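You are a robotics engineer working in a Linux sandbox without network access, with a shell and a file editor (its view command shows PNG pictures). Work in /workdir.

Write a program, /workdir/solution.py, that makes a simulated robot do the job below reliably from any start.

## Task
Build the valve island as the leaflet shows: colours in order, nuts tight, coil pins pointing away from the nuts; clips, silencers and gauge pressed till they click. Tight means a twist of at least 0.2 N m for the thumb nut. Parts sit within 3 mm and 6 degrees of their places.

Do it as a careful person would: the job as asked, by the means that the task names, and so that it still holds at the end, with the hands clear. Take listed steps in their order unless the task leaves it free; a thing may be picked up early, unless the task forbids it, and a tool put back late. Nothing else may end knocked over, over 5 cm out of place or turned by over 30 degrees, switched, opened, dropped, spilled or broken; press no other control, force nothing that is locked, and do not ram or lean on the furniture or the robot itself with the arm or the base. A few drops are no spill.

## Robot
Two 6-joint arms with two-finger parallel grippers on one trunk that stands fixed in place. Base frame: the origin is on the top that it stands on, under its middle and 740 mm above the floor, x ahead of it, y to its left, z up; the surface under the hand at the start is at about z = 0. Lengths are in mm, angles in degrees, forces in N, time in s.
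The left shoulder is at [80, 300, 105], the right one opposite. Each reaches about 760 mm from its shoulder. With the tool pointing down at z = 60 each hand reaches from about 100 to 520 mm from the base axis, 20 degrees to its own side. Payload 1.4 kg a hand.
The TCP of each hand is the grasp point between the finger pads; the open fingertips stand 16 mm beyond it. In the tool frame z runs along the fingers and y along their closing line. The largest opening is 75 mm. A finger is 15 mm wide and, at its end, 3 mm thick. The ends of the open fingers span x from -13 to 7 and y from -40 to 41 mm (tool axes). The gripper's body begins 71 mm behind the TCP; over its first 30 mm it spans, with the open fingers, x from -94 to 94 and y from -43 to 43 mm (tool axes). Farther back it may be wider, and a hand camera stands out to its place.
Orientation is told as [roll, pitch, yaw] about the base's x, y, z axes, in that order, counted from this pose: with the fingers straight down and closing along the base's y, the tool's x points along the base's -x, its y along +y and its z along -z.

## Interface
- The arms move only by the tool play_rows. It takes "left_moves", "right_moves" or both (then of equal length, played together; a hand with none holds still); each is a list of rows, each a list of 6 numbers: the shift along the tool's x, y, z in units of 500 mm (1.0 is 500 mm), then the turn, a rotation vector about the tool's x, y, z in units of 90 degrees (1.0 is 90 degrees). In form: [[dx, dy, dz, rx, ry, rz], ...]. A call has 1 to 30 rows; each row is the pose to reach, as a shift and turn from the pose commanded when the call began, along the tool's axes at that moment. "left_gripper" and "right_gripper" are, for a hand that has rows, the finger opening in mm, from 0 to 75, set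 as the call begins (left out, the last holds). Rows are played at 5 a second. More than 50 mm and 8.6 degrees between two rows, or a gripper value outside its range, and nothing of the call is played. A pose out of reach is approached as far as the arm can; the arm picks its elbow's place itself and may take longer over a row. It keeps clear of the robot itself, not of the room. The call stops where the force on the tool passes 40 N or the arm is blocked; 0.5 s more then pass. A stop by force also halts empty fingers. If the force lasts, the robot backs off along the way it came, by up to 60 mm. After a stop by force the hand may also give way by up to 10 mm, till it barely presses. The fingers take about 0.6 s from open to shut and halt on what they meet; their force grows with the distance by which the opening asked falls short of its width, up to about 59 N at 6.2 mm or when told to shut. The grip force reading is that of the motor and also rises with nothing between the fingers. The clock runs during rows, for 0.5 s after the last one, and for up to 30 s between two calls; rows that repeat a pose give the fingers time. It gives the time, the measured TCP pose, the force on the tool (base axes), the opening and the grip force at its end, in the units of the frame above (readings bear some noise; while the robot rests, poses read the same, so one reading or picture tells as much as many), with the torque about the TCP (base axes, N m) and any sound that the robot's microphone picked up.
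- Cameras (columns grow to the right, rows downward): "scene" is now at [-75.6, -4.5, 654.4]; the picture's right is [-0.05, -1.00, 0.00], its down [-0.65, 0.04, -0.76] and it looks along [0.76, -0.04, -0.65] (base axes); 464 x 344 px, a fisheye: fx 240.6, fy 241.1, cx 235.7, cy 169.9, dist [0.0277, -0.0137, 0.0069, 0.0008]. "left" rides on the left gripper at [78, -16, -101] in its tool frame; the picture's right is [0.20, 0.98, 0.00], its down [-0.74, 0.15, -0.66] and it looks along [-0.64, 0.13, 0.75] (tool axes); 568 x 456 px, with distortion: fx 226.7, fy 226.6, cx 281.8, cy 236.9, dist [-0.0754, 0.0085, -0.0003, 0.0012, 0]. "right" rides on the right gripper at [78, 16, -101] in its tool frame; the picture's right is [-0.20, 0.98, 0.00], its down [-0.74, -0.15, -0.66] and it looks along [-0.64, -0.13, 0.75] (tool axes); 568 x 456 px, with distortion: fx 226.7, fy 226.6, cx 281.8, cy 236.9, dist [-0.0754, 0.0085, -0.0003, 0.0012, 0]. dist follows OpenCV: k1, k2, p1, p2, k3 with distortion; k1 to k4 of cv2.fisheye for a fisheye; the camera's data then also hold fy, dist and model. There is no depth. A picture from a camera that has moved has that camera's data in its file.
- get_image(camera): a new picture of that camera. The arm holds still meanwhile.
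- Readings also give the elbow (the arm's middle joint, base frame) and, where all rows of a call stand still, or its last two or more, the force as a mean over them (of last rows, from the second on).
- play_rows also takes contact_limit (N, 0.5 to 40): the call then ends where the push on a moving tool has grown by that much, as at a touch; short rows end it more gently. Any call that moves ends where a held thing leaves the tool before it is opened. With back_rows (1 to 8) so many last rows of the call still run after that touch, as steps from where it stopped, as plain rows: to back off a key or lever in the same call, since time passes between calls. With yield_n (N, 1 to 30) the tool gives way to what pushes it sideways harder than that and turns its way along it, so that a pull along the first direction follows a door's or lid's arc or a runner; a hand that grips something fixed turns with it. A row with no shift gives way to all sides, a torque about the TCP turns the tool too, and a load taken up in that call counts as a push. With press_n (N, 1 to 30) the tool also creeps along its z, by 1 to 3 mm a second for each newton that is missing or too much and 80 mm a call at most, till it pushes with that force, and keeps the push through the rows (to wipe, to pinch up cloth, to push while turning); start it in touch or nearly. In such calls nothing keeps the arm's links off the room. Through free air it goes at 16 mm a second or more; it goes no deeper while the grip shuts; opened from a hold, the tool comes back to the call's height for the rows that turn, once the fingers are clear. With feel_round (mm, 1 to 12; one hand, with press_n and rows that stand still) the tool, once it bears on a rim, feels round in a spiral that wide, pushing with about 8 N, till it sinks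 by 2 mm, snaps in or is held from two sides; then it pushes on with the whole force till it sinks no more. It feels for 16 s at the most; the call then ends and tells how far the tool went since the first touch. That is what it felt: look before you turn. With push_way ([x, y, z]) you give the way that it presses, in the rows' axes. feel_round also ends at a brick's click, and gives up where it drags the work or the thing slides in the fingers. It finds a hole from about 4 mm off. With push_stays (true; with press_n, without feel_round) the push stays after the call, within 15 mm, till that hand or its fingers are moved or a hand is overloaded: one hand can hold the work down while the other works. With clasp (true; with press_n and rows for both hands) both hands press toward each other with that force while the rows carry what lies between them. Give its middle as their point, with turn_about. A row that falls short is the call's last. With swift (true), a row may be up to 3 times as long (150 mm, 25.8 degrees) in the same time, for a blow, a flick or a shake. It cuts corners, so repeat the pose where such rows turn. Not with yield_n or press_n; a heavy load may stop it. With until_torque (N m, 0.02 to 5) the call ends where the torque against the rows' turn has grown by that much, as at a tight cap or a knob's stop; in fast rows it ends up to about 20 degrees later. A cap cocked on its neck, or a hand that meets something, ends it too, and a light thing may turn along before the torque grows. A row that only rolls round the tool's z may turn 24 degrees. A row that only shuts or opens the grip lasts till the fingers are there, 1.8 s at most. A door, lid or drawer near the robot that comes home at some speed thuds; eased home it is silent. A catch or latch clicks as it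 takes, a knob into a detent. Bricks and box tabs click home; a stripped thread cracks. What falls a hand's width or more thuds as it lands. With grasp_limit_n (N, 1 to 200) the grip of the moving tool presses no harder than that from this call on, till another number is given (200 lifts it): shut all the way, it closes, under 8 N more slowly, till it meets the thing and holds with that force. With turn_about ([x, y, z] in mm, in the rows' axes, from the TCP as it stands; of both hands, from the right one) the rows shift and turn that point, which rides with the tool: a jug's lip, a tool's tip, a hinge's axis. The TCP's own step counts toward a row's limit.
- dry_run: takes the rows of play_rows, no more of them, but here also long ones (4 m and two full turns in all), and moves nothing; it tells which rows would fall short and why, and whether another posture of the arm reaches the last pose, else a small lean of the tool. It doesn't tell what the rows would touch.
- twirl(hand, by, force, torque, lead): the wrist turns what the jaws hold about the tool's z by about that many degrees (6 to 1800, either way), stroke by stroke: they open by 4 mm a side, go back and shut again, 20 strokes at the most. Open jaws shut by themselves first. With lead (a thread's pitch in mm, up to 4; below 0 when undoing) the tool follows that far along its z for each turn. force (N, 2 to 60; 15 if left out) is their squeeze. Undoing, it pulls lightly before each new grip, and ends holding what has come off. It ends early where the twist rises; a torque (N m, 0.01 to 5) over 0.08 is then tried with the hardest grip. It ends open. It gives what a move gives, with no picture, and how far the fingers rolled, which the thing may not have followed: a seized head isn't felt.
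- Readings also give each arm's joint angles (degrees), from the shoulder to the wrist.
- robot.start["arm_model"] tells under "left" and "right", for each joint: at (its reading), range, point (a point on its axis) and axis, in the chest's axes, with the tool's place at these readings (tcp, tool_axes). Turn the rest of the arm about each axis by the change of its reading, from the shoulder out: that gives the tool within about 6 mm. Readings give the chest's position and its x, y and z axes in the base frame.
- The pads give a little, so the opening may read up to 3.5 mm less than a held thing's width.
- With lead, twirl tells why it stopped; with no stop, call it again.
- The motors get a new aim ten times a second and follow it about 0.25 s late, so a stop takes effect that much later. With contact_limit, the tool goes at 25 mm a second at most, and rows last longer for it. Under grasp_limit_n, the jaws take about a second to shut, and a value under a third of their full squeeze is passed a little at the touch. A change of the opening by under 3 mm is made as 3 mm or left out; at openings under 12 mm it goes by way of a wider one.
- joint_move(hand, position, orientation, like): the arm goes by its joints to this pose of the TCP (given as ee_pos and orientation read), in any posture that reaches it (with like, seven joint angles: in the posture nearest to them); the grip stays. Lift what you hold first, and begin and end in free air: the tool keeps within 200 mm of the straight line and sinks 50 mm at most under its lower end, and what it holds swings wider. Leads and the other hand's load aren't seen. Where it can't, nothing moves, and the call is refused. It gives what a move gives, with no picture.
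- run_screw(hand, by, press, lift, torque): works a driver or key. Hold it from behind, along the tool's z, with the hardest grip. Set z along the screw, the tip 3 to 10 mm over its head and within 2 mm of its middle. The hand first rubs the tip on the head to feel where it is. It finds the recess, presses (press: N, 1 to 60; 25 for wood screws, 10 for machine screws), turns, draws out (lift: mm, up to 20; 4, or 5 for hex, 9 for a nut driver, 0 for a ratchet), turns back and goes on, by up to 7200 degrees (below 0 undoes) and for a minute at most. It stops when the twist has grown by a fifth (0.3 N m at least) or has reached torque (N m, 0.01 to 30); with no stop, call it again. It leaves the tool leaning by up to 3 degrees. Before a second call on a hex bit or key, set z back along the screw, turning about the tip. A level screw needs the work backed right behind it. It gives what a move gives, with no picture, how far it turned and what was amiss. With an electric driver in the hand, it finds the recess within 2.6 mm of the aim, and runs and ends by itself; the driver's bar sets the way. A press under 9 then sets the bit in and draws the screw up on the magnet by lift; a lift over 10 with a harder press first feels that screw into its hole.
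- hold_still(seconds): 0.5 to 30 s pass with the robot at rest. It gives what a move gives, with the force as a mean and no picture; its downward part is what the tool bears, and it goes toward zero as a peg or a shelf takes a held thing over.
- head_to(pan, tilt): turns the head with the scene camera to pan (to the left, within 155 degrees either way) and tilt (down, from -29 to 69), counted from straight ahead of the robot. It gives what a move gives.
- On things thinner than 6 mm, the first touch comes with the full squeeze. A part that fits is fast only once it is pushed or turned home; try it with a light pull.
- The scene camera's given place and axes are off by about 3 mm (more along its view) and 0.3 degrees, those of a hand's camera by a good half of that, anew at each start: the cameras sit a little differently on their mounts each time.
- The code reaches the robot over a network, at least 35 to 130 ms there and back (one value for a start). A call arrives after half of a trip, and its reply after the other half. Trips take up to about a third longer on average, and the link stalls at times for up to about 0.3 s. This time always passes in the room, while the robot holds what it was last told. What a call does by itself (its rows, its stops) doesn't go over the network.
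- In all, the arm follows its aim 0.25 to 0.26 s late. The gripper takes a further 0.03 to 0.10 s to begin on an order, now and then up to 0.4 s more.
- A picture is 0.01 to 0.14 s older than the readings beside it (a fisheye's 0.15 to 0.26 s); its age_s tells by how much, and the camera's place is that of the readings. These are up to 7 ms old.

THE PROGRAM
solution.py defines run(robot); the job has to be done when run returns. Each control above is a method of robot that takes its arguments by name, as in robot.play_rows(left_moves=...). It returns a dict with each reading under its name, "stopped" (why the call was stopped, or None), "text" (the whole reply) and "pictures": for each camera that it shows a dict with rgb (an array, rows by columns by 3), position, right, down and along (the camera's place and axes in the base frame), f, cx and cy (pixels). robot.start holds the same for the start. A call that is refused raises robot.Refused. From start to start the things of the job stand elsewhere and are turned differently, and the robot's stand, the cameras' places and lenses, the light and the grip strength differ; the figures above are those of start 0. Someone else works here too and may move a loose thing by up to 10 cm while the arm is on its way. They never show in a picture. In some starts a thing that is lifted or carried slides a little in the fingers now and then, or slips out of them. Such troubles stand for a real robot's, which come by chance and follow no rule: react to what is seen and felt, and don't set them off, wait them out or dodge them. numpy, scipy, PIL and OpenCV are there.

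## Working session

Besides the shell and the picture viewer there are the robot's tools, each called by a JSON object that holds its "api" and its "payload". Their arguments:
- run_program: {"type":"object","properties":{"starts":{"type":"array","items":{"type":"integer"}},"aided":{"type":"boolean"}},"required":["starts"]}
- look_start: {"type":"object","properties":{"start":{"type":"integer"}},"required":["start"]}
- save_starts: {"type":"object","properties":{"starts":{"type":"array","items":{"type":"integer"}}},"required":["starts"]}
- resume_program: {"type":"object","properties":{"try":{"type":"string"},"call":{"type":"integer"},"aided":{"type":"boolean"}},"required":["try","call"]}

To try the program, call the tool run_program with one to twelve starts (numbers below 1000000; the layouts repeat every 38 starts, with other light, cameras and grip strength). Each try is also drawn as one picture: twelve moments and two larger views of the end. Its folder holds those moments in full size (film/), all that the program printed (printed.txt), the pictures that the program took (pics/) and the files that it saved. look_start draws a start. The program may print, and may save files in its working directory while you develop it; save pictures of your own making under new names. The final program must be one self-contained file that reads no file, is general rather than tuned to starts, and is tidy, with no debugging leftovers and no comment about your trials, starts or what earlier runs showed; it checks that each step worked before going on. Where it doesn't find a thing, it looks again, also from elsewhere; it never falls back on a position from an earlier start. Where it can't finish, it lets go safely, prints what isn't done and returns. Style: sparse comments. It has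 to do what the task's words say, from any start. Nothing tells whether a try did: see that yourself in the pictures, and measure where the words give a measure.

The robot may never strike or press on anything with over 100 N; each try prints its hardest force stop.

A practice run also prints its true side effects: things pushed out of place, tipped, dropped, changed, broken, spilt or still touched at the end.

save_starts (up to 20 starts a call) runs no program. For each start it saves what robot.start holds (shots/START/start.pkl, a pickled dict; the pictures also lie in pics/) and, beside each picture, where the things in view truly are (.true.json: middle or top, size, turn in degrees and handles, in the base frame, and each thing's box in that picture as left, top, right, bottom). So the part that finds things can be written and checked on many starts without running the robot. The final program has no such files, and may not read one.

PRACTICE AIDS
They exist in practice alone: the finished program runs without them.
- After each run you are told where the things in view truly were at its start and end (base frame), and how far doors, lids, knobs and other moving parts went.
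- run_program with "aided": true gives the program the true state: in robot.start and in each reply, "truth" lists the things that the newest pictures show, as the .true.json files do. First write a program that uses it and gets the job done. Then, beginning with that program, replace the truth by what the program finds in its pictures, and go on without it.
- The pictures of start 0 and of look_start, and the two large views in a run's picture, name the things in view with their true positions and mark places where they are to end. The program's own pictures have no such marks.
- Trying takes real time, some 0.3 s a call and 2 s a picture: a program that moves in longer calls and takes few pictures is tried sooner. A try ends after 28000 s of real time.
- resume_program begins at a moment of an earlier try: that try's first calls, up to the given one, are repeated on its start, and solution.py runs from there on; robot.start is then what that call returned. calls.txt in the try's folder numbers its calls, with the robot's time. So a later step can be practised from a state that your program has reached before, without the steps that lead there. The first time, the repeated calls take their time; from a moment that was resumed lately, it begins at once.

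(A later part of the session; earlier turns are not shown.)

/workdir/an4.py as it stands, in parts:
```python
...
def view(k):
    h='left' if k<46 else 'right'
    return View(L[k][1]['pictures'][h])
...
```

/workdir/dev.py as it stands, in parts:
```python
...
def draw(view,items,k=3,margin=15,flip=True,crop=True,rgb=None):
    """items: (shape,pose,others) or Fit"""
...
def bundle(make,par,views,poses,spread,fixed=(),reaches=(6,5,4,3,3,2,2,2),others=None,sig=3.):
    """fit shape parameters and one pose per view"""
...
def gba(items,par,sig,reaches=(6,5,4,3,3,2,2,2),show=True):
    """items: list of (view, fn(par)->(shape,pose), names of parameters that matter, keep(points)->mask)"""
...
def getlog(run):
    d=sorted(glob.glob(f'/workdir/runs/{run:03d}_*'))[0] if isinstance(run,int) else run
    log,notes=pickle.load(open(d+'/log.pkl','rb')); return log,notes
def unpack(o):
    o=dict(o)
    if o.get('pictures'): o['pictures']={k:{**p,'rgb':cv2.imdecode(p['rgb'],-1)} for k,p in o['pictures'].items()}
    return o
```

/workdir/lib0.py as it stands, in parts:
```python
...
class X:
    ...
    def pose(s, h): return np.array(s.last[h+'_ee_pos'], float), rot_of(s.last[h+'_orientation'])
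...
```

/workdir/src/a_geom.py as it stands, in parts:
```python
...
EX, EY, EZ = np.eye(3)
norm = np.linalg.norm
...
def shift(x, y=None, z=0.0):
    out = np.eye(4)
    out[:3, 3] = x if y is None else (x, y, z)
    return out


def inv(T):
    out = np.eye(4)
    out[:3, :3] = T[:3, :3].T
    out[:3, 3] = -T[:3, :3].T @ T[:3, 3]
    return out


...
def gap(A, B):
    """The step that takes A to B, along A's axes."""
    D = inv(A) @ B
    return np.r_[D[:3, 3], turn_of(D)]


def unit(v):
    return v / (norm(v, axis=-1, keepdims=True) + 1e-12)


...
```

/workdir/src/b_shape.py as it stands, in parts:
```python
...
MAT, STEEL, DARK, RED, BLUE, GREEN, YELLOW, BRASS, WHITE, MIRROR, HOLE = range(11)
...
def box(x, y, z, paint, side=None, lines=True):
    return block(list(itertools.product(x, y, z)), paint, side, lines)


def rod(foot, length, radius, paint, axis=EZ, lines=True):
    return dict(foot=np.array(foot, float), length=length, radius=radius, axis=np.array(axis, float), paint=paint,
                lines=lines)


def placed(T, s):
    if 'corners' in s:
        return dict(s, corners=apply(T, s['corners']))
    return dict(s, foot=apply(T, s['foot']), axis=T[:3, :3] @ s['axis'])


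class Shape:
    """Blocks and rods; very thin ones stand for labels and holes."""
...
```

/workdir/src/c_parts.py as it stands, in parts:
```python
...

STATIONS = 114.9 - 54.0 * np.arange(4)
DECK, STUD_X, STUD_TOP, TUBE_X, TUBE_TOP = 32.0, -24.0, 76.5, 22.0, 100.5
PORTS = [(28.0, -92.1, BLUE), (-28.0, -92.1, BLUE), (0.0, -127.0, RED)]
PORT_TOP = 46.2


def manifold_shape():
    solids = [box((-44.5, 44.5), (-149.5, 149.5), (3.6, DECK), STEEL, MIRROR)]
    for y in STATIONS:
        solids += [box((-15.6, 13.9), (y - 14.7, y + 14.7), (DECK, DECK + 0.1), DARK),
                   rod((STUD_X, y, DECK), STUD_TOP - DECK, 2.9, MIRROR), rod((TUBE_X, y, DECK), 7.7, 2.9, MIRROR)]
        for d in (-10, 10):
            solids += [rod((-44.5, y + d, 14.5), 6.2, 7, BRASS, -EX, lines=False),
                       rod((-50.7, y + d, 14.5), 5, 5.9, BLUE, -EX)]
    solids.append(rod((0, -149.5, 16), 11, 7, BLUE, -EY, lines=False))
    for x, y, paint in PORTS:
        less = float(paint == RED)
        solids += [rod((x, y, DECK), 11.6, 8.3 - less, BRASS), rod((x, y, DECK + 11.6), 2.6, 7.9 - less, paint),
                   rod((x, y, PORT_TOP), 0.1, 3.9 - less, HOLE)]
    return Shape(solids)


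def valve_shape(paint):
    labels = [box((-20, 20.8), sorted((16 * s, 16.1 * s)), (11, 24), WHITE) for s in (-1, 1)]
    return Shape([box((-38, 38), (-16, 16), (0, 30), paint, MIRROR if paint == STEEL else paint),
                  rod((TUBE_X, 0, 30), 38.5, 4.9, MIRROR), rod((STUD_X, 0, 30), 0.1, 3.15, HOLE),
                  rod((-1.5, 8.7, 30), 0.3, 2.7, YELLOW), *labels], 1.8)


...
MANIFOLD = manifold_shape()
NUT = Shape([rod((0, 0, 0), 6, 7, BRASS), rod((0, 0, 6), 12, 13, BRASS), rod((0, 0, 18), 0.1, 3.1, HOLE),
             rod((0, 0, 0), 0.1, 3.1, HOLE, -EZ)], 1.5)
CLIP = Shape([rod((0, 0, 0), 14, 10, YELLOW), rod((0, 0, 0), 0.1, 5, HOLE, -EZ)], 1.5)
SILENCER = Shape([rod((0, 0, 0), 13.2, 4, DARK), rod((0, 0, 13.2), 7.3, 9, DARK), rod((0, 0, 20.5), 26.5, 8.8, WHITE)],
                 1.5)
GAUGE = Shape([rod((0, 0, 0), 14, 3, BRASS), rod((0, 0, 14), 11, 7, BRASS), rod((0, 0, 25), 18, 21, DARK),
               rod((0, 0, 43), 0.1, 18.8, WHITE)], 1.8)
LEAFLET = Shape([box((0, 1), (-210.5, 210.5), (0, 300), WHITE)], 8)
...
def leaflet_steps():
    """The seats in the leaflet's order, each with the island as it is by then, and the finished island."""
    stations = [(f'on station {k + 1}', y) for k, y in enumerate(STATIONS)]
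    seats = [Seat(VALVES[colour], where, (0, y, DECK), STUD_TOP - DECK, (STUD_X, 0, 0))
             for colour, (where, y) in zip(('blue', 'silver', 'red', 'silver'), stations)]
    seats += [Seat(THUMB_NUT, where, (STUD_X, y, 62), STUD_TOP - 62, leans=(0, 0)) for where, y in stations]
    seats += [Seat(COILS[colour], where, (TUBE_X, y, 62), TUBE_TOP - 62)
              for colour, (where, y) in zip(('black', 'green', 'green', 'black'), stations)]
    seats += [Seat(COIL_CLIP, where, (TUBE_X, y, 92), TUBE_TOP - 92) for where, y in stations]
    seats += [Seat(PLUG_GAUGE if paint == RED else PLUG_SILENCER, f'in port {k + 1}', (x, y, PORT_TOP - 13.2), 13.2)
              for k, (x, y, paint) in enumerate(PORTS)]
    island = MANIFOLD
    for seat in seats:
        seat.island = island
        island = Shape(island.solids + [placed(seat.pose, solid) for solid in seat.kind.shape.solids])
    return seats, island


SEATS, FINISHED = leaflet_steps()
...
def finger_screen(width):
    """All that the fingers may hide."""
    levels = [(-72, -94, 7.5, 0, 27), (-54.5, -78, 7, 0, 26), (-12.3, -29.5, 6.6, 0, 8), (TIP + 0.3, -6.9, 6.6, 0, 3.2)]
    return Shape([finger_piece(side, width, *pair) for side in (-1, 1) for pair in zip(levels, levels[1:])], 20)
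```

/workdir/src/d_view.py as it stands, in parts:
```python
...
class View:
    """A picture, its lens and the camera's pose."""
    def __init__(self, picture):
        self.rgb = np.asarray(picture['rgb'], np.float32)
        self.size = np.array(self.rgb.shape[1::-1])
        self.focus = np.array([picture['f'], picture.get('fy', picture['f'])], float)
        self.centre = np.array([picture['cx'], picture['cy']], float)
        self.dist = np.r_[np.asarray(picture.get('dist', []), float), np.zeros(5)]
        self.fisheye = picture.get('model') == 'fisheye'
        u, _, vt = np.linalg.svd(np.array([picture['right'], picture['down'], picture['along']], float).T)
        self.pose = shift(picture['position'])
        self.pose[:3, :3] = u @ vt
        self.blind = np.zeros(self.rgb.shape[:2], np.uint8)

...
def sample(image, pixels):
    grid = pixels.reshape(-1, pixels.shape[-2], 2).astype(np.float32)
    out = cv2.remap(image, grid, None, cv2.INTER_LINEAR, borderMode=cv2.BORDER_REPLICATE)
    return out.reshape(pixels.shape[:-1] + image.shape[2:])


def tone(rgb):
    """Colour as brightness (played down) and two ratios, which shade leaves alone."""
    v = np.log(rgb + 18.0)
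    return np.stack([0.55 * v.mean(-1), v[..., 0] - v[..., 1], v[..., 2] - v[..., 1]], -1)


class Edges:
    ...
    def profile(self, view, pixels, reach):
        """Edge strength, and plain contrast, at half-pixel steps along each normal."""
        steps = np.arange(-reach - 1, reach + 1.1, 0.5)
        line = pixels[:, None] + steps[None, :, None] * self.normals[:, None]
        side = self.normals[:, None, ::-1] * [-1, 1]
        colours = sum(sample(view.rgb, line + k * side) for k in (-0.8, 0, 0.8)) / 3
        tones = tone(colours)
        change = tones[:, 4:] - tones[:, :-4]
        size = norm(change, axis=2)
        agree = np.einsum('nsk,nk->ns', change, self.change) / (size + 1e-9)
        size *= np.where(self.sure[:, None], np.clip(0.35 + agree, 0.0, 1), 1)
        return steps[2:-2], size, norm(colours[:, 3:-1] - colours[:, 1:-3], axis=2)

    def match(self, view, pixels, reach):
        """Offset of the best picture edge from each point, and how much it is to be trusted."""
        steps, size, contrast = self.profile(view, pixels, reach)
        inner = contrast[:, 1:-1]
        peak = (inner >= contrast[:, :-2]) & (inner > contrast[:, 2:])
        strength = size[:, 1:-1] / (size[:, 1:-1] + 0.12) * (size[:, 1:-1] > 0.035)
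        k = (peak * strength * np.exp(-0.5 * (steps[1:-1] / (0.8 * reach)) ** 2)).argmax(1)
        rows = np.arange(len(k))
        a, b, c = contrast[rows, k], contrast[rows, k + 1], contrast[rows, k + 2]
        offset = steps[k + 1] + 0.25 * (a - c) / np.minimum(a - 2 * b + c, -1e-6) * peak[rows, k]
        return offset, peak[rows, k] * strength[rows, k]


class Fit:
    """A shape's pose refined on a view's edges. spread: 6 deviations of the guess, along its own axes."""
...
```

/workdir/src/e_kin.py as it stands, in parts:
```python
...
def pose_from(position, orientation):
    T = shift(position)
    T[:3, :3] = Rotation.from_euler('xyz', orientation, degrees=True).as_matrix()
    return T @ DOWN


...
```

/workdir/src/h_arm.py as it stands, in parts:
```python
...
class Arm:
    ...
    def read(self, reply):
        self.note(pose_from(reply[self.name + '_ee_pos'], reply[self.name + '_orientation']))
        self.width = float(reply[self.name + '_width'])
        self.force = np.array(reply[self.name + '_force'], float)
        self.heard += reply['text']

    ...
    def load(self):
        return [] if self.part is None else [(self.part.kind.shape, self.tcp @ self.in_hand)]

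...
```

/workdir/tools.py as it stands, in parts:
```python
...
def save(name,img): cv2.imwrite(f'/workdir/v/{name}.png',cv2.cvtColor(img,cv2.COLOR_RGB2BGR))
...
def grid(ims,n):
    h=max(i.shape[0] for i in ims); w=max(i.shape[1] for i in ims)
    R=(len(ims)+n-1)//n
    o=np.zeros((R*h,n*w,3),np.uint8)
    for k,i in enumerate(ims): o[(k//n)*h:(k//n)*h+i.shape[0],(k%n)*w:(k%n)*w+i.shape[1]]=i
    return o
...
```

View /workdir/v/a.png

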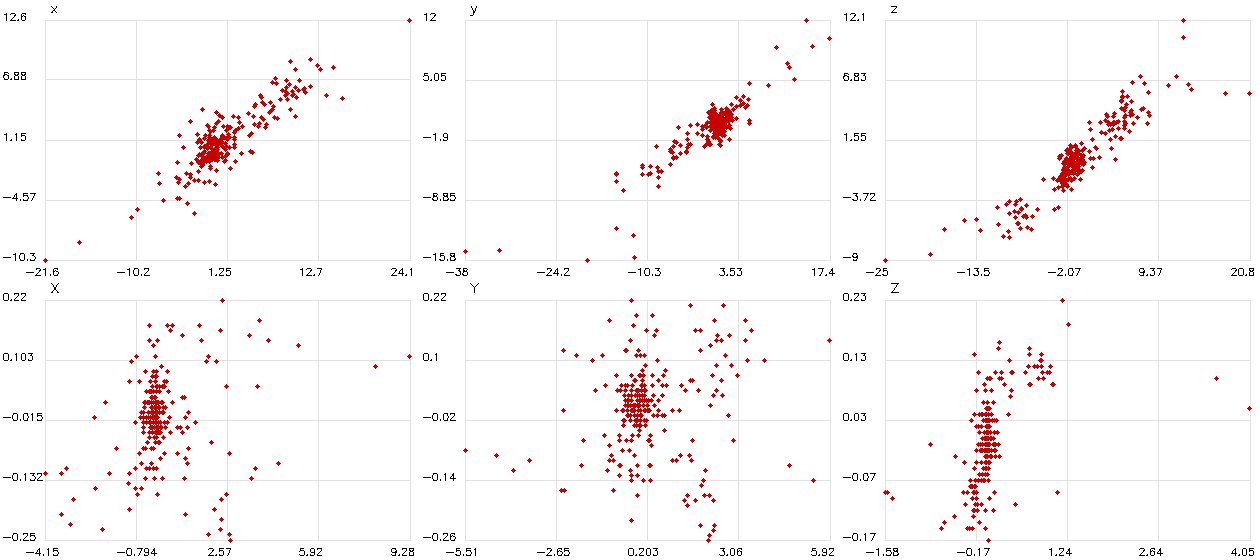

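```bash
cd /workdir && cat > an28.py <<'E'
from dev import *
def nut(p): return Shape([rod((0,0,0),p['z1'],p['r0'],BRASS),rod((0,0,p['z1']),p['z2']-p['z1'],p['r'],BRASS),rod((0,0,p['z2']),.1,p['h'],HOLE),rod((0,0,0),.1,3.1,HOLE,-EZ)],1.5)
items=[]; ims=[]
for run,t0,per in (('runs/010_start4',120,237),('runs/010_start7',150,229.5)):
    log,notes=getlog(run); k=0
    for n in notes:
        if n[1]=='after' and 'nut' in n[5]:
            v=View(unpack(log[n[0]-1][2])['pictures'][n[2]]); v.blind[322:]=1; v.pose=n[3]
            h=max(6-(t0+per*k)/360,0); k+=1
            isl=SEATS[1].island; 
            o=log[n[0]-2][2]; 
            f=Fit(v,isl,n[4],[2,2,2,.5,.5,.5],[(NUT,n[4]@SEATS[4].pose@shift(0,0,h))])
            if f.score<.6: continue
            G=f.pose@SEATS[4].pose@shift(0,0,h)
            g=Fit(v,NUT,G,[3,3,3,.1,.1,.1],[(isl,f.pose)]); d=g.pose[:3,3]-G[:3,3]; ray=unit(G[:3,3]+12*EZ-v.pose[:3,3]); side=unit(np.cross(ray,EZ))
            print('%.2f %.2f h %.1f'%(f.score,g.score,h),'ray %.2f side %.2f up %.2f'%(d@ray,d@side,d@np.cross(side,ray)),'dist',norm(G[:3,3]-v.pose[:3,3]).round())
            items.append((v,lambda p,G=G:(nut(p),G),['z1','z2','r','h','r0'],None))
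            if k in(2,6): ims.append(draw(v,[(NUT,G,[(isl,f.pose)])],8,8))
gba(items,dict(z1=6,z2=18,r=13,h=3.1,r0=7),lambda k:1.)
save('a',grid(ims,4))
E
python an28.py
```

```text
0.88 0.84 h 5.7 ray 1.93 side 0.16 up -0.06 dist 148.0
0.89 0.83 h 5.0 ray 1.98 side 0.00 up -0.08 dist 146.0
0.89 0.84 h 4.3 ray 2.03 side -0.01 up 0.03 dist 146.0
0.89 0.83 h 3.7 ray 1.81 side -0.12 up 0.20 dist 148.0
0.88 0.82 h 3.0 ray 2.03 side -0.17 up 0.18 dist 146.0
0.88 0.80 h 2.4 ray 1.90 side -0.09 up 0.17 dist 147.0
0.88 0.85 h 1.7 ray 2.45 side -0.12 up 0.02 dist 148.0
0.88 0.84 h 1.1 ray 2.15 side -0.04 up 0.10 dist 147.0
0.85 0.79 h 5.6 ray 2.23 side 0.01 up -0.33 dist 148.0
0.85 0.78 h 4.9 ray 2.29 side 0.04 up -0.33 dist 147.0
0.86 0.75 h 4.3 ray 2.11 side 0.03 up -0.26 dist 147.0
0.85 0.77 h 3.7 ray 2.47 side 0.16 up -0.29 dist 145.0
0.85 0.79 h 3.0 ray 1.77 side 0.06 up -0.21 dist 147.0
0.85 0.72 h 2.4 ray 2.23 side 0.03 up -0.34 dist 149.0
0.84 0.77 h 1.8 ray 2.05 side 0.10 up -0.25 dist 146.0
0.84 0.74 h 1.1 ray 2.59 side -0.01 up -0.37 dist 147.0
0.84 0.78 h 0.5 ray 1.81 side 0.08 up -0.13 dist 147.0
0.84 0.76 h 0.0 ray 1.76 side 0.07 up -0.20 dist 146.0
0.84 0.77 h 0.0 ray 1.72 side 0.04 up -0.15 dist 143.0
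0.85 0.85 h 0.0 ray 2.22 side 0.46 up 0.05 dist 185.0
z1=6.52(0.07)  z2=17.42(0.04)  r=13.02(0.02)  h=3.06(0.04)  r0=7.00(1.00) | med 0.35
```

View /workdir/v/a.png

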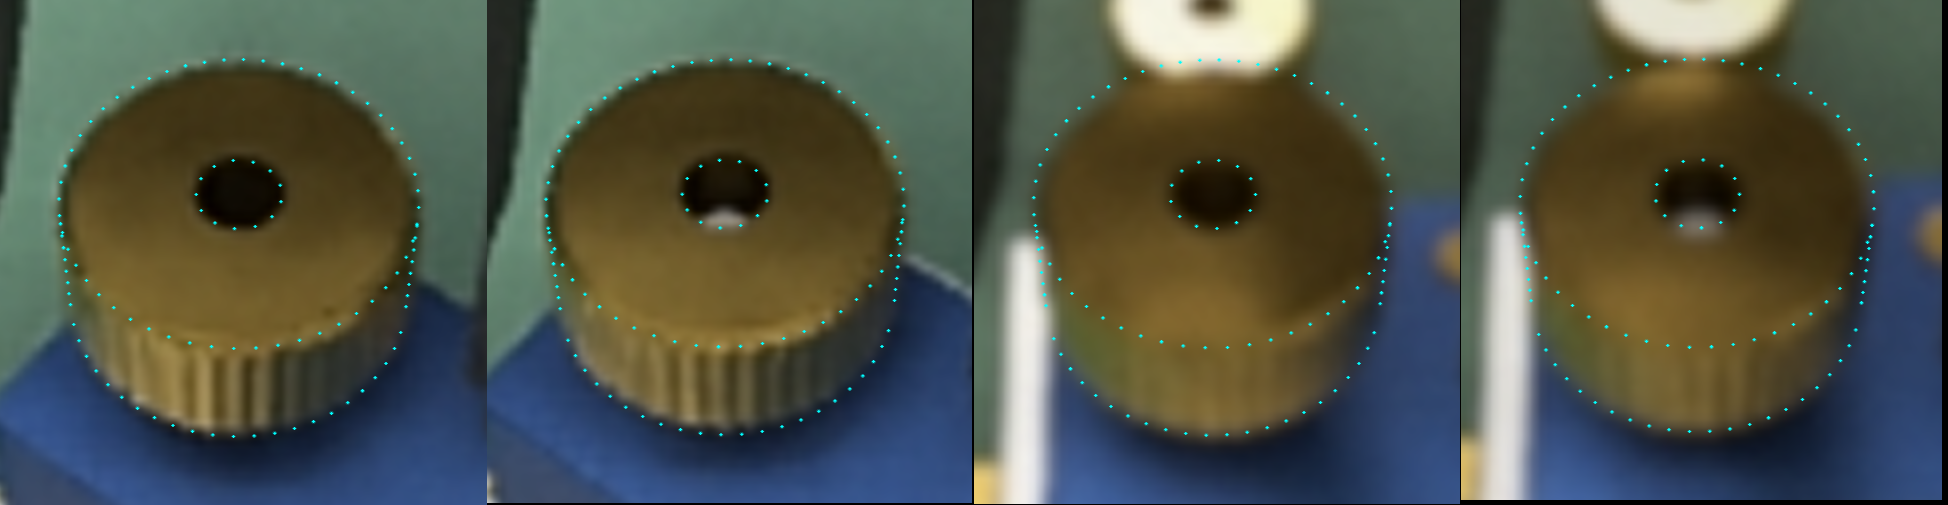

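```bash
cd /workdir && cat > an28.py <<'E'
from dev import *
def clip(p): return Shape([rod((0,0,p['z1']),p['z2']-p['z1'],p['r'],YELLOW)],1.5)
def gauge(p): return Shape([rod((0,0,0),14,3,BRASS),rod((0,0,14),11,7,BRASS),rod((0,0,p['z1']),p['z2']-p['z1'],p['r'],DARK),rod((0,0,p['z3']),.1,p['f'],WHITE)],1.8)
def coil(p):
    pins=[box((19.8,29.2),(y-.4,y+.4),(9,15.3),STEEL) for y in(-5.6,5.6)]
    return Shape([box((p['x0'],p['x1']),(-p['w'],p['w']),(p['z1'],p['z2']),DARK),box((17,19.8),(-10,10),(4,25.6),DARK),rod((0,0,30),.1,p['h'],HOLE),*pins,box((p['x0']-.1,p['x0']),(-p['lw'],p['lw']),(p['l0'],p['l1']),WHITE)],1.5)
log,notes=getlog('runs/010_start7'); ims=[]
def island(ks): return Shape(MANIFOLD.solids+[placed(SEATS[k].pose,x) for k in ks for x in SEATS[k].kind.shape.solids])
for k,base,make,par,tags in ((8,[0,4],coil,dict(x0=-15,x1=17,w=14,z1=0,z2=30,h=5.25,lw=11,l0=12,l1=23.5),[('after','coil'),('home','coil'),('hover','clip')]),
        (12,[0,4,8],clip,dict(z1=0,z2=14,r=10),[('after','clip'),('home','clip')]),(18,[0,4,8,12],gauge,dict(z1=25,z2=43,r=21,z3=43,f=18.8),[('after','gauge'),('home','gauge')]),
        (0,[],None,None,[('after','valve'),('home','valve'),('hover','nut')])):
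    items=[]; isl=island(base); seat=SEATS[k]
    for n in notes:
        if n[1]=='after': tag,hand,pose,M,name,scr=('after',*n[2:6],[])
        elif n[1]=='look': tag,hand,pose,M,name=n[2],n[3],n[4],n[5],n[8]; scr=[(finger_screen(round(n[9])),n[6])]+([(next(s for s in SEATS if s.name==name).kind.shape,n[6]@n[7])] if tag!='home' else [])
        else: continue
        if not any(tag==a and b in name for a,b in tags): continue
        v=View(unpack(log[n[0]-1][2])['pictures'][hand]); v.blind[322:]=1; v.pose=pose
        f=Fit(v,isl,M,[3,3,3,.7,.7,.7],[(seat.kind.shape,M@seat.pose)]+scr)
        G=f.pose@seat.pose
        g=Fit(v,seat.kind.shape,G,[3,3,3,.1,.1,1],[(isl,f.pose)]+scr); d=g.pose[:3,3]-G[:3,3]; ray=unit(G[:3,3]+12*EZ-v.pose[:3,3]); side=unit(np.cross(ray,EZ))
        print(seat.name,tag,'%.2f %.2f'%(f.score,g.score),'ray %.2f side %.2f up %.2f'%(d@ray,d@side,d@np.cross(side,ray)),'dist',norm(G[:3,3]-v.pose[:3,3]).round(), 'M moved',gap(M,f.pose))
        if tag!='home' and make: items.append((v,lambda p,G=G,make=make:(make(p),G),list(par),None))
        if tag in('after',): ims.append(draw(v,[(seat.kind.shape,G,[(isl,f.pose)]+scr)],7 if k else 4,8))
    if make: gba(items,par,lambda k:.7)
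save('a',grid(ims,4))
E
python an28.py
```

```text
black coil on station 1 home 0.84 0.63 ray 1.90 side -0.10 up 0.36 dist 143.0 M moved [-0.01 -0.01  0.02  0.01  0.07 -0.  ]
black coil on station 1 after 0.87 0.85 ray 3.49 side 0.05 up 0.46 dist 176.0 M moved [-0.06 -0.    0.04 -0.02  0.2  -0.04]
black coil on station 1 hover 0.82 0.84 ray 3.34 side 0.05 up 0.25 dist 178.0 M moved [-0.07  0.07  0.09  0.05  0.27 -0.03]
black coil on station 1 hover 0.82 0.84 ray 3.12 side 0.07 up 0.27 dist 171.0 M moved [-0.06  0.06  0.06  0.02  0.19 -0.02]
x0=-14.87(0.11)  x1=16.94(0.20)  w=13.71(0.05)  z1=0.65(0.22)  z2=29.73(0.16)  h=5.50(0.12)  lw=11.29(0.10)  l0=13.51(0.20)  l1=23.88(0.18) | med 0.15
clip on station 1 home 0.82 0.91 ray 0.12 side -0.29 up -0.85 dist 139.0 M moved [-0.03  0.03  0.06  0.06  0.11 -0.02]
clip on station 1 after 0.80 0.87 ray -2.12 side -0.19 up -0.69 dist 172.0 M moved [-0.07  0.02 -0.    0.02  0.23 -0.04]
z1=0.38(0.28)  z2=12.99(0.21)  r=10.22(0.10) | med 0.24
gauge in port 3 home 0.85 0.90 ray 0.67 side 0.12 up 0.92 dist 159.0 M moved [-0.06 -0.   -0.1  -0.11  0.13  0.03]
gauge in port 3 after 0.85 0.91 ray -0.09 side -0.11 up 0.73 dist 200.0 M moved [-0.04  0.04 -0.   -0.01  0.01  0.02]
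z1=25.83(0.32)  z2=44.04(0.22)  r=20.79(0.09)  z3=44.24(0.12)  f=18.74(0.06) | med 0.12
blue valve on station 1 home 0.81 0.84 ray 1.22 side 0.35 up 0.29 dist 143.0 M moved [-0.    0.    0.   -0.    0.03 -0.  ]
blue valve on station 1 after 0.87 0.89 ray 1.21 side 0.18 up 0.19 dist 177.0 M moved [-0.03  0.    0.02  0.02  0.05  0.  ]
blue valve on station 1 hover 0.86 0.88 ray 1.65 side 0.26 up 0.12 dist 201.0 M moved [-0.08  0.06  0.07 -0.02  0.11  0.01]
blue valve on station 1 hover 0.86 0.90 ray 1.86 side 0.13 up 0.08 dist 197.0 M moved [-0.05  0.04  0.06  0.01  0.03  0.01]
```

View /workdir/v/a.png

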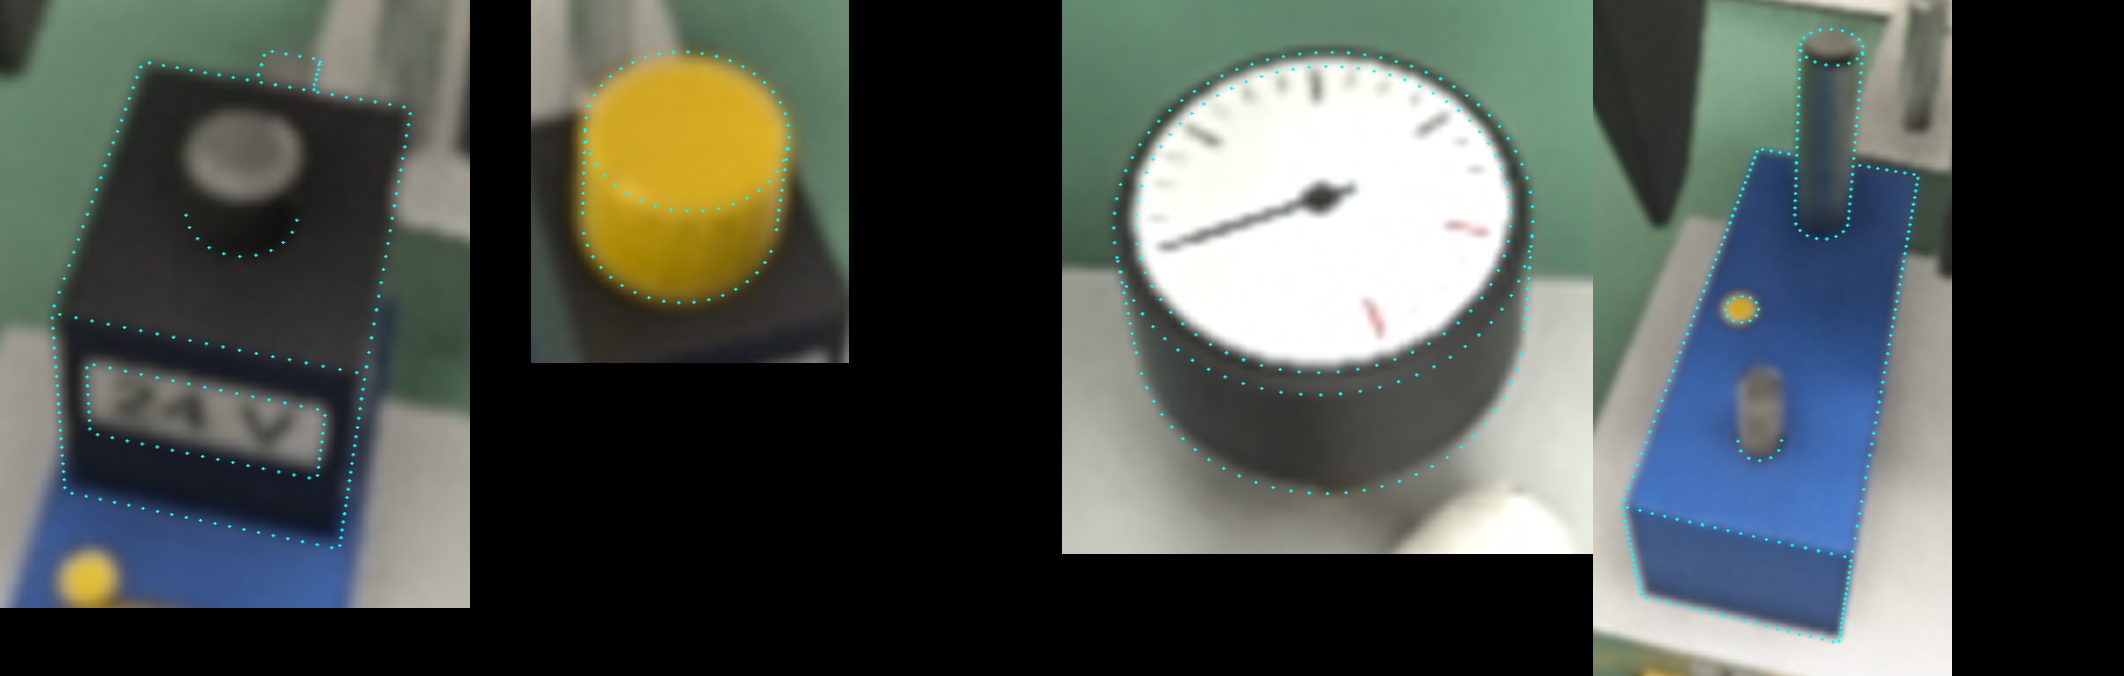

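```bash
cd /workdir && python - <<'E'
p='src/d_view.py'; s=open(p).read()
s=s.replace("""        self.size = np.array(self.rgb.shape[1::-1])
""","""        self.light = (self.rgb / 255) ** GAMMA
        self.size = np.array(self.rgb.shape[1::-1])
""")
s=s.replace("""        colours = sum(sample(view.rgb, line + k * side) for k in (-0.8, 0, 0.8)) / 3
        tones = tone(colours)
""","""        colours = sum(sample(view.light, line + k * side) for k in (-0.8, 0, 0.8)) / 3
        tones = tone(255 * colours ** (1 / GAMMA))
""")
s=s.replace("""pictures


class View""","""pictures

GAMMA = 2.2


class View""")
s=s.replace("np.minimum(a - 2 * b + c, -1e-6)","np.minimum(a - 2 * b + c, -1e-9)")
open(p,'w').write(s)
p='src/c_parts.py'; s=open(p).read()
s=s.replace("NUT = Shape([rod((0, 0, 0), 6, 7, BRASS), rod((0, 0, 6), 12, 13, BRASS), rod((0, 0, 18), 0.1, 3.1, HOLE),","NUT = Shape([rod((0, 0, 0), 6.4, 7, BRASS), rod((0, 0, 6.4), 11.2, 13, BRASS), rod((0, 0, 17.9), 0.1, 3.1, HOLE),")
open(p,'w').write(s)
E
cat > an29.py <<'E'
import dev
from dev import *
def island(ks): return Shape(MANIFOLD.solids+[placed(SEATS[k].pose,x) for k in ks for x in SEATS[k].kind.shape.solids])
data=[]
for run in ('runs/010_start4','runs/010_start7'):
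  log,notes=getlog(run)
  for k,base,tags in ((0,[],[('after','valve'),('hover','nut')]),(4,[0],[('after','nut')]),(8,[0,4],[('after','coil'),('hover','clip')]),(12,[0,4,8],[('after','clip'),('home','clip')]),(18,[0,4,8,12],[('after','gauge'),('home','gauge')]))[:2 if '4' in run[-1] else 9]:
    j=0
    for n in notes:
        if n[1]=='after': tag,hand,pose,M,name,scr=('after',*n[2:6],[])
        elif n[1]=='look': tag,hand,pose,M,name=n[2],n[3],n[4],n[5],n[8]; scr=[(finger_screen(round(n[9])),n[6])]+([(next(s for s in SEATS if s.name==name).kind.shape,n[6]@n[7])] if tag!='home' else [])
        else: continue
        if not any(tag==a and b in name for a,b in tags): continue
        h=max(6-(135+233*j)/360,0) if k==4 else 0; j+=1
        if j<=5: data.append((run[-1],k,island(base),unpack(log[n[0]-1][2])['pictures'][hand],pose,M,scr,h))
for gam in (1,1.5,2.2,3):
    dev.GAMMA=gam; out={}
    for r,k,isl,pic,pose,M,scr,h in data:
        v=View(pic); v.blind[322:]=1; v.pose=pose; seat=SEATS[k]; S=seat.pose@shift(0,0,h)
        f=Fit(v,isl,M,[3,3,3,.7,.7,.7],[(seat.kind.shape,M@S)]+scr); G=f.pose@S
        g=Fit(v,seat.kind.shape,G,[3,3,3,.1,.1,1],[(isl,f.pose)]+scr); d=g.pose[:3,3]-G[:3,3]; ray=unit(G[:3,3]+12*EZ-v.pose[:3,3]); side=unit(np.cross(ray,EZ))
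        out.setdefault(r+seat.kind.name[-5:],[]).append((f.score,g.score,d@ray,d@np.cross(side,ray)))
    print(gam,' | '.join(k+' %.2f %.2f r%.1f u%.1f'%tuple(np.mean(v,0)) for k,v in out.items()))
E
python an29.py
```

```text
1 4valve 0.89 0.94 r0.2 u-0.0 | 4b nut 0.89 0.88 r0.4 u0.1 | 7valve 0.86 0.89 r1.6 u0.1 | 7b nut 0.85 0.81 r1.0 u-0.3 | 7 coil 0.84 0.84 r3.3 u0.3 | 7clip 0.82 0.89 r-1.0 u-0.8 | 7gauge 0.85 0.91 r0.3 u0.8
1.5 4valve 0.88 0.93 r-0.0 u-0.0 | 4b nut 0.88 0.87 r0.2 u0.2 | 7valve 0.85 0.90 r1.0 u0.2 | 7b nut 0.86 0.80 r0.5 u-0.1 | 7 coil 0.84 0.81 r1.8 u0.2 | 7clip 0.82 0.82 r2.9 u-0.4 | 7gauge 0.82 0.90 r0.2 u0.8
2.2 4valve 0.85 0.93 r-0.4 u-0.0 | 4b nut 0.87 0.85 r0.1 u0.3 | 7valve 0.81 0.91 r0.2 u0.2 | 7b nut 0.83 0.76 r0.2 u0.0 | 7 coil 0.80 0.81 r0.4 u0.1 | 7clip 0.79 0.80 r3.4 u-0.4 | 7gauge 0.79 0.88 r0.0 u0.8
3 4valve 0.82 0.92 r-0.7 u-0.0 | 4b nut 0.84 0.83 r0.0 u0.4 | 7valve 0.75 0.89 r-0.6 u0.2 | 7b nut 0.78 0.69 r0.5 u0.3 | 7 coil 0.75 0.78 r-0.5 u0.1 | 7clip 0.75 0.81 r2.1 u-0.5 | 7gauge 0.75 0.85 r-0.3 u0.8
```

```bash
cd /workdir && sed -i 's/^GAMMA = 2.2/GAMMA = 2.0/' src/d_view.py && cat > an30.py <<'E'
from dev import *
def man(p,ks=()):
    solids=[box((-p['w'],p['w']),(p['y0'],p['y1']),(p['z0'],DECK),STEEL,MIRROR)]
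    for y in STATIONS:
        solids+=[box((p['g0'],p['g1']),(y-p['gw'],y+p['gw']),(DECK,DECK+.1),DARK),rod((p['sx'],y,DECK),p['sh'],p['sr'],MIRROR),rod((p['px'],y,DECK),p['ph'],p['pr'],MIRROR)]
        for d in(-p['fd'],p['fd']): solids+=[rod((-44.5,y+d,p['fz']),p['fl'],p['fr'],BRASS,-EX,lines=False),rod((-44.5-p['fl'],y+d,p['fz']),p['bl'],p['br'],BLUE,-EX)]
    solids.append(rod((0,-149.5,16),11,7,BLUE,-EY,lines=False))
    for x,y,paint,a,b,h in ((p['qx'],p['qy'],BLUE,p['qr'],p['qb'],p['qh']),(-p['qx'],p['qy'],BLUE,p['qr'],p['qb'],p['qh']),(0,p['ry'],RED,p['rr'],p['rb'],p['rh'])):
        solids+=[rod((x,y,DECK),p['q1'],a,BRASS),rod((x,y,DECK+p['q1']),p['q2'],b,paint),rod((x,y,DECK+p['q1']+p['q2']),.1,h,HOLE)]
    return Shape(solids+[placed(SEATS[k].pose,x) for k in ks for x in SEATS[k].kind.shape.solids])
par=dict(w=44.5,y0=-149.5,y1=149.5,z0=3.6,g0=-15.6,g1=13.9,gw=14.7,sx=-24,sh=44.5,sr=2.9,px=22,ph=7.7,pr=2.9,fd=10,fz=14.5,fl=6.2,fr=7,bl=5,br=5.9,qx=28,qy=-92.1,qr=8.3,qb=7.9,qh=3.9,ry=-127,rr=7.3,rb=6.9,rh=2.9,q1=11.6,q2=2.6)
views=[];poses=[];others=[]
for run in ('runs/009_start4','runs/010_start4','runs/010_start7'):
    log,notes=getlog(run); M=[n for n in notes if n[1]=='look'][0][5]
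    for i,(name,a,o) in enumerate(log[:44]):
        if name=='get_image' and a['camera']!='scene':
            v=View(unpack(o)['pictures'][a['camera']]); v.blind[322:]=1
            best=max((Fit(v,MANIFOLD,M,[25,25,25,4,4,4],(),(8,6,4,3,2,2),start=shift(dx,dy)@M) for dx in(-20,-10,0,10,20) for dy in(-20,-10,0,10,20)),key=lambda f:f.score)
            if best.score>.62 and best.count>500:
                tcp=v.pose@inv(inv(pose_from(log[0][2][a['camera']+'_ee_pos'],log[0][2][a['camera']+'_orientation']))@View(unpack(log[0][2])['pictures'][a['camera']]).pose)
                views.append(v);poses.append(best.pose);others.append([(finger_screen(75),tcp)])
print(len(views))
bundle(man,par,views,poses,[9,9,9,3,3,3],reaches=(3,2,2,2,1.5,1.5),others=others,sig=1.)
E
time python an30.py
```

```text
25
w=44.49(0.03)  y0=-149.28(0.09)  y1=149.37(0.05)  z0=4.09(0.07)  g0=-15.84(0.04)  g1=14.15(0.03)  gw=14.99(0.02)  sx=-23.86(0.05)  sh=44.22(0.10)  sr=2.97(0.02)  px=22.25(0.07)  ph=7.79(0.12)  pr=2.99(0.04)  fd=9.98(0.03)  fz=14.35(0.05)  fl=6.47(0.06)  fr=7.00(1.00)  bl=4.89(0.06)  br=5.76(0.02)  qx=27.85(0.03)  qy=-91.91(0.05)  qr=8.27(0.03)  qb=7.91(0.04)  qh=3.77(0.05)  ry=-126.73(0.08)  rr=7.28(0.04)  rb=6.94(0.05)  rh=2.83(0.08)  q1=11.91(0.05)  q2=2.64(0.05) | med 0.14
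real	1m36.447s
user	1m37.881s
sys	0m0.920s
```

```bash
cd /workdir && python - <<'E'
p='src/c_parts.py'; s=open(p).read()
a=s.index("STATIONS = "); b=s.index("def valve_shape")
s=s[:a]+'''STATIONS = 114.9 - 54.0 * np.arange(4)
DECK, STUD_X, STUD_TOP, TUBE_X, TUBE_TOP = 32.0, -23.9, 76.2, 22.1, 100.5
PORTS = [(27.9, -92.0, BLUE), (-27.9, -92.0, BLUE), (0.0, -126.8, RED)]
PORT_TOP = 46.5


def manifold_shape():
    solids = [box((-44.5, 44.5), (-149.3, 149.3), (4, DECK), STEEL, MIRROR)]
    for y in STATIONS:
        solids += [box((-15.85, 14.15), (y - 15, y + 15), (DECK, DECK + 0.1), DARK),
                   rod((STUD_X, y, DECK), STUD_TOP - DECK, 3, MIRROR), rod((TUBE_X, y, DECK), 7.8, 3, MIRROR)]
        for d in (-10, 10):
            solids += [rod((-44.5, y + d, 14.4), 6.5, 7, BRASS, -EX, lines=False),
                       rod((-51, y + d, 14.4), 4.9, 5.8, BLUE, -EX)]
    solids.append(rod((0, -149.3, 16), 11, 7, BLUE, -EY, lines=False))
    for x, y, paint in PORTS:
        less = float(paint == RED)
        solids += [rod((x, y, DECK), 11.9, 8.3 - less, BRASS), rod((x, y, DECK + 11.9), 2.6, 7.9 - less, paint),
                   rod((x, y, PORT_TOP), 0.1, 3.8 - less, HOLE)]
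    return Shape(solids)


'''+s[b:]
s=s.replace("CLIP = Shape([rod((0, 0, 0), 14, 10, YELLOW)","CLIP = Shape([rod((0, 0, 0), 13.3, 10, YELLOW)")
s=s.replace("rod((0, 0, 25), 18, 21, DARK),\n               rod((0, 0, 43), 0.1, 18.8, WHITE)","rod((0, 0, 25), 18.4, 21, DARK),\n               rod((0, 0, 43.5), 0.1, 18.7, WHITE)")
s=s.replace("(x, y, PORT_TOP - 13.2), 13.2)","(x, y, PORT_TOP - 13), 13)")
open(p,'w').write(s)
E
sed -i 's/for gam in (1,1.5,2.2,3)/for gam in (2.0,)/' an29.py; python an29.py; python - <<'E'
import json,glob
seen={}
for f in glob.glob('/workdir/shots/*/pics/*.true.json'):
    d=json.load(open(f))
    for t in (d if isinstance(d,list) else d.get('things',[])): seen.setdefault(t['name'],t.get('size'))
print(seen)
E
cat an14.py | head -40
```

```text
2.0 4valve 0.88 0.93 r-0.1 u-0.2 | 4b nut 0.89 0.86 r0.1 u0.3 | 7valve 0.84 0.91 r0.7 u0.0 | 7b nut 0.87 0.77 r0.3 u0.1 | 7 coil 0.82 0.81 r0.7 u-0.0 | 7clip 0.81 0.91 r0.5 u-0.1 | 7gauge 0.81 0.91 r1.4 u0.6
{'blue pilot valve': [76.0, 32.0, 69.0], 'black valve coil': [44.0, 28.0, 30.0], 'silver pilot valve': [76.0, 32.0, 69.0], 'green valve coil': [44.0, 28.0, 30.0], 'red pilot valve': [76.0, 32.0, 69.0], 'thumb nut': [26.0, 26.0, 18.0], 'coil clip': [20.0, 20.0, 14.0], 'plug-in silencer': [18.0, 18.0, 47.0], 'pressure gauge': [42.0, 42.0, 43.0], 'island manifold': [311.0, 101.0, 77.0]}
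from tr import *
import time
NAME={'blue pilot valve':'blue valve','red pilot valve':'red valve','silver pilot valve':'silver valve','black valve coil':'black coil','green valve coil':'green coil','thumb nut':'thumb nut','coil clip':'clip','plug-in silencer':'silencer','pressure gauge':'gauge'}
KN={k.name:k for k in KINDS}
def check(F,found,n,tol):
    T=[Part(KN[NAME[a]],0,P) for a,P in truth(n)]; miss=[];extra=list(found);errs=[]
    for t in T:
        m=[p for p in found if norm(p.centre[:2]-t.centre[:2])<tol and p.kind is t.kind]
        if m:
            if m[0] in extra: extra.remove(m[0])
            d=m[0].pose@inv(t.pose); dy=abs(turn_of(d)[2]) if not t.kind.turned else angle(m[0].pose[:3,2],t.pose[:3,2])
            errs.append((norm(m[0].centre[:2]-t.centre[:2]),dy,m[0].quality,m[0].rest,t.kind.name))
        elif F.sees(t)>.6: miss.append(f'{t.kind.name}{t.centre[:2].round()}')
    extra=[p for p in extra if not(p.kind.name in('gauge','silencer') and p.quality>.45 and all(norm(p.centre[:2]-t.centre[:2])>25 for t in T))]
    return miss,extra,errs
if __name__=='__main__':
  Ms=pickle.load(open('man38.pkl','rb')); E=[]; t0=time.time(); ims=[]
  for n in range(38):
    s=load(n); v=View(s['pictures']['scene']); M=Ms[n]; sc=[(MANIFOLD,M),(LEAFLET,find_leaflet(v,M).pose),(RAIL,M@shift(116,-280)),(STAND,np.eye(4))]
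    for h,side in (('left',1),('right',-1)): sc+=arm_screens(side,chain(side,solve_joints(side,pose_from(s[h+'_ee_pos'],s[h+'_orientation']))),75)
    t=time.time(); F=Finder(v,sc,find_mat([v]),2000); found=F.parts(KINDS); t=time.time()-t
    miss,extra,errs=check(F,found,n,18); E+=errs
    if miss or extra: print(n,'%.1fs'%t,len(found),'miss',miss,'extra',[f'{p.kind.name}{p.centre[:2].round()}{p.quality:.2f}' for p in extra])
    if n<4: ims.append(draw(v,[p.body for p in found],2,crop=False,rgb=v.rgb*(.55+.45*F.clear[...,None])))
  for k in KINDS:
    e=np.array([x[:3] for x in E if x[4]==k.name]); print(k.name,len(e),'pos',np.percentile(e[:,0],[50,95]),'yaw>20',(e[:,1]>20).sum(),'q',np.percentile(e[:,2],[0,10,50])) if len(e) else 0
  save('a',grid(ims,2)); print(time.time()-t0)
```

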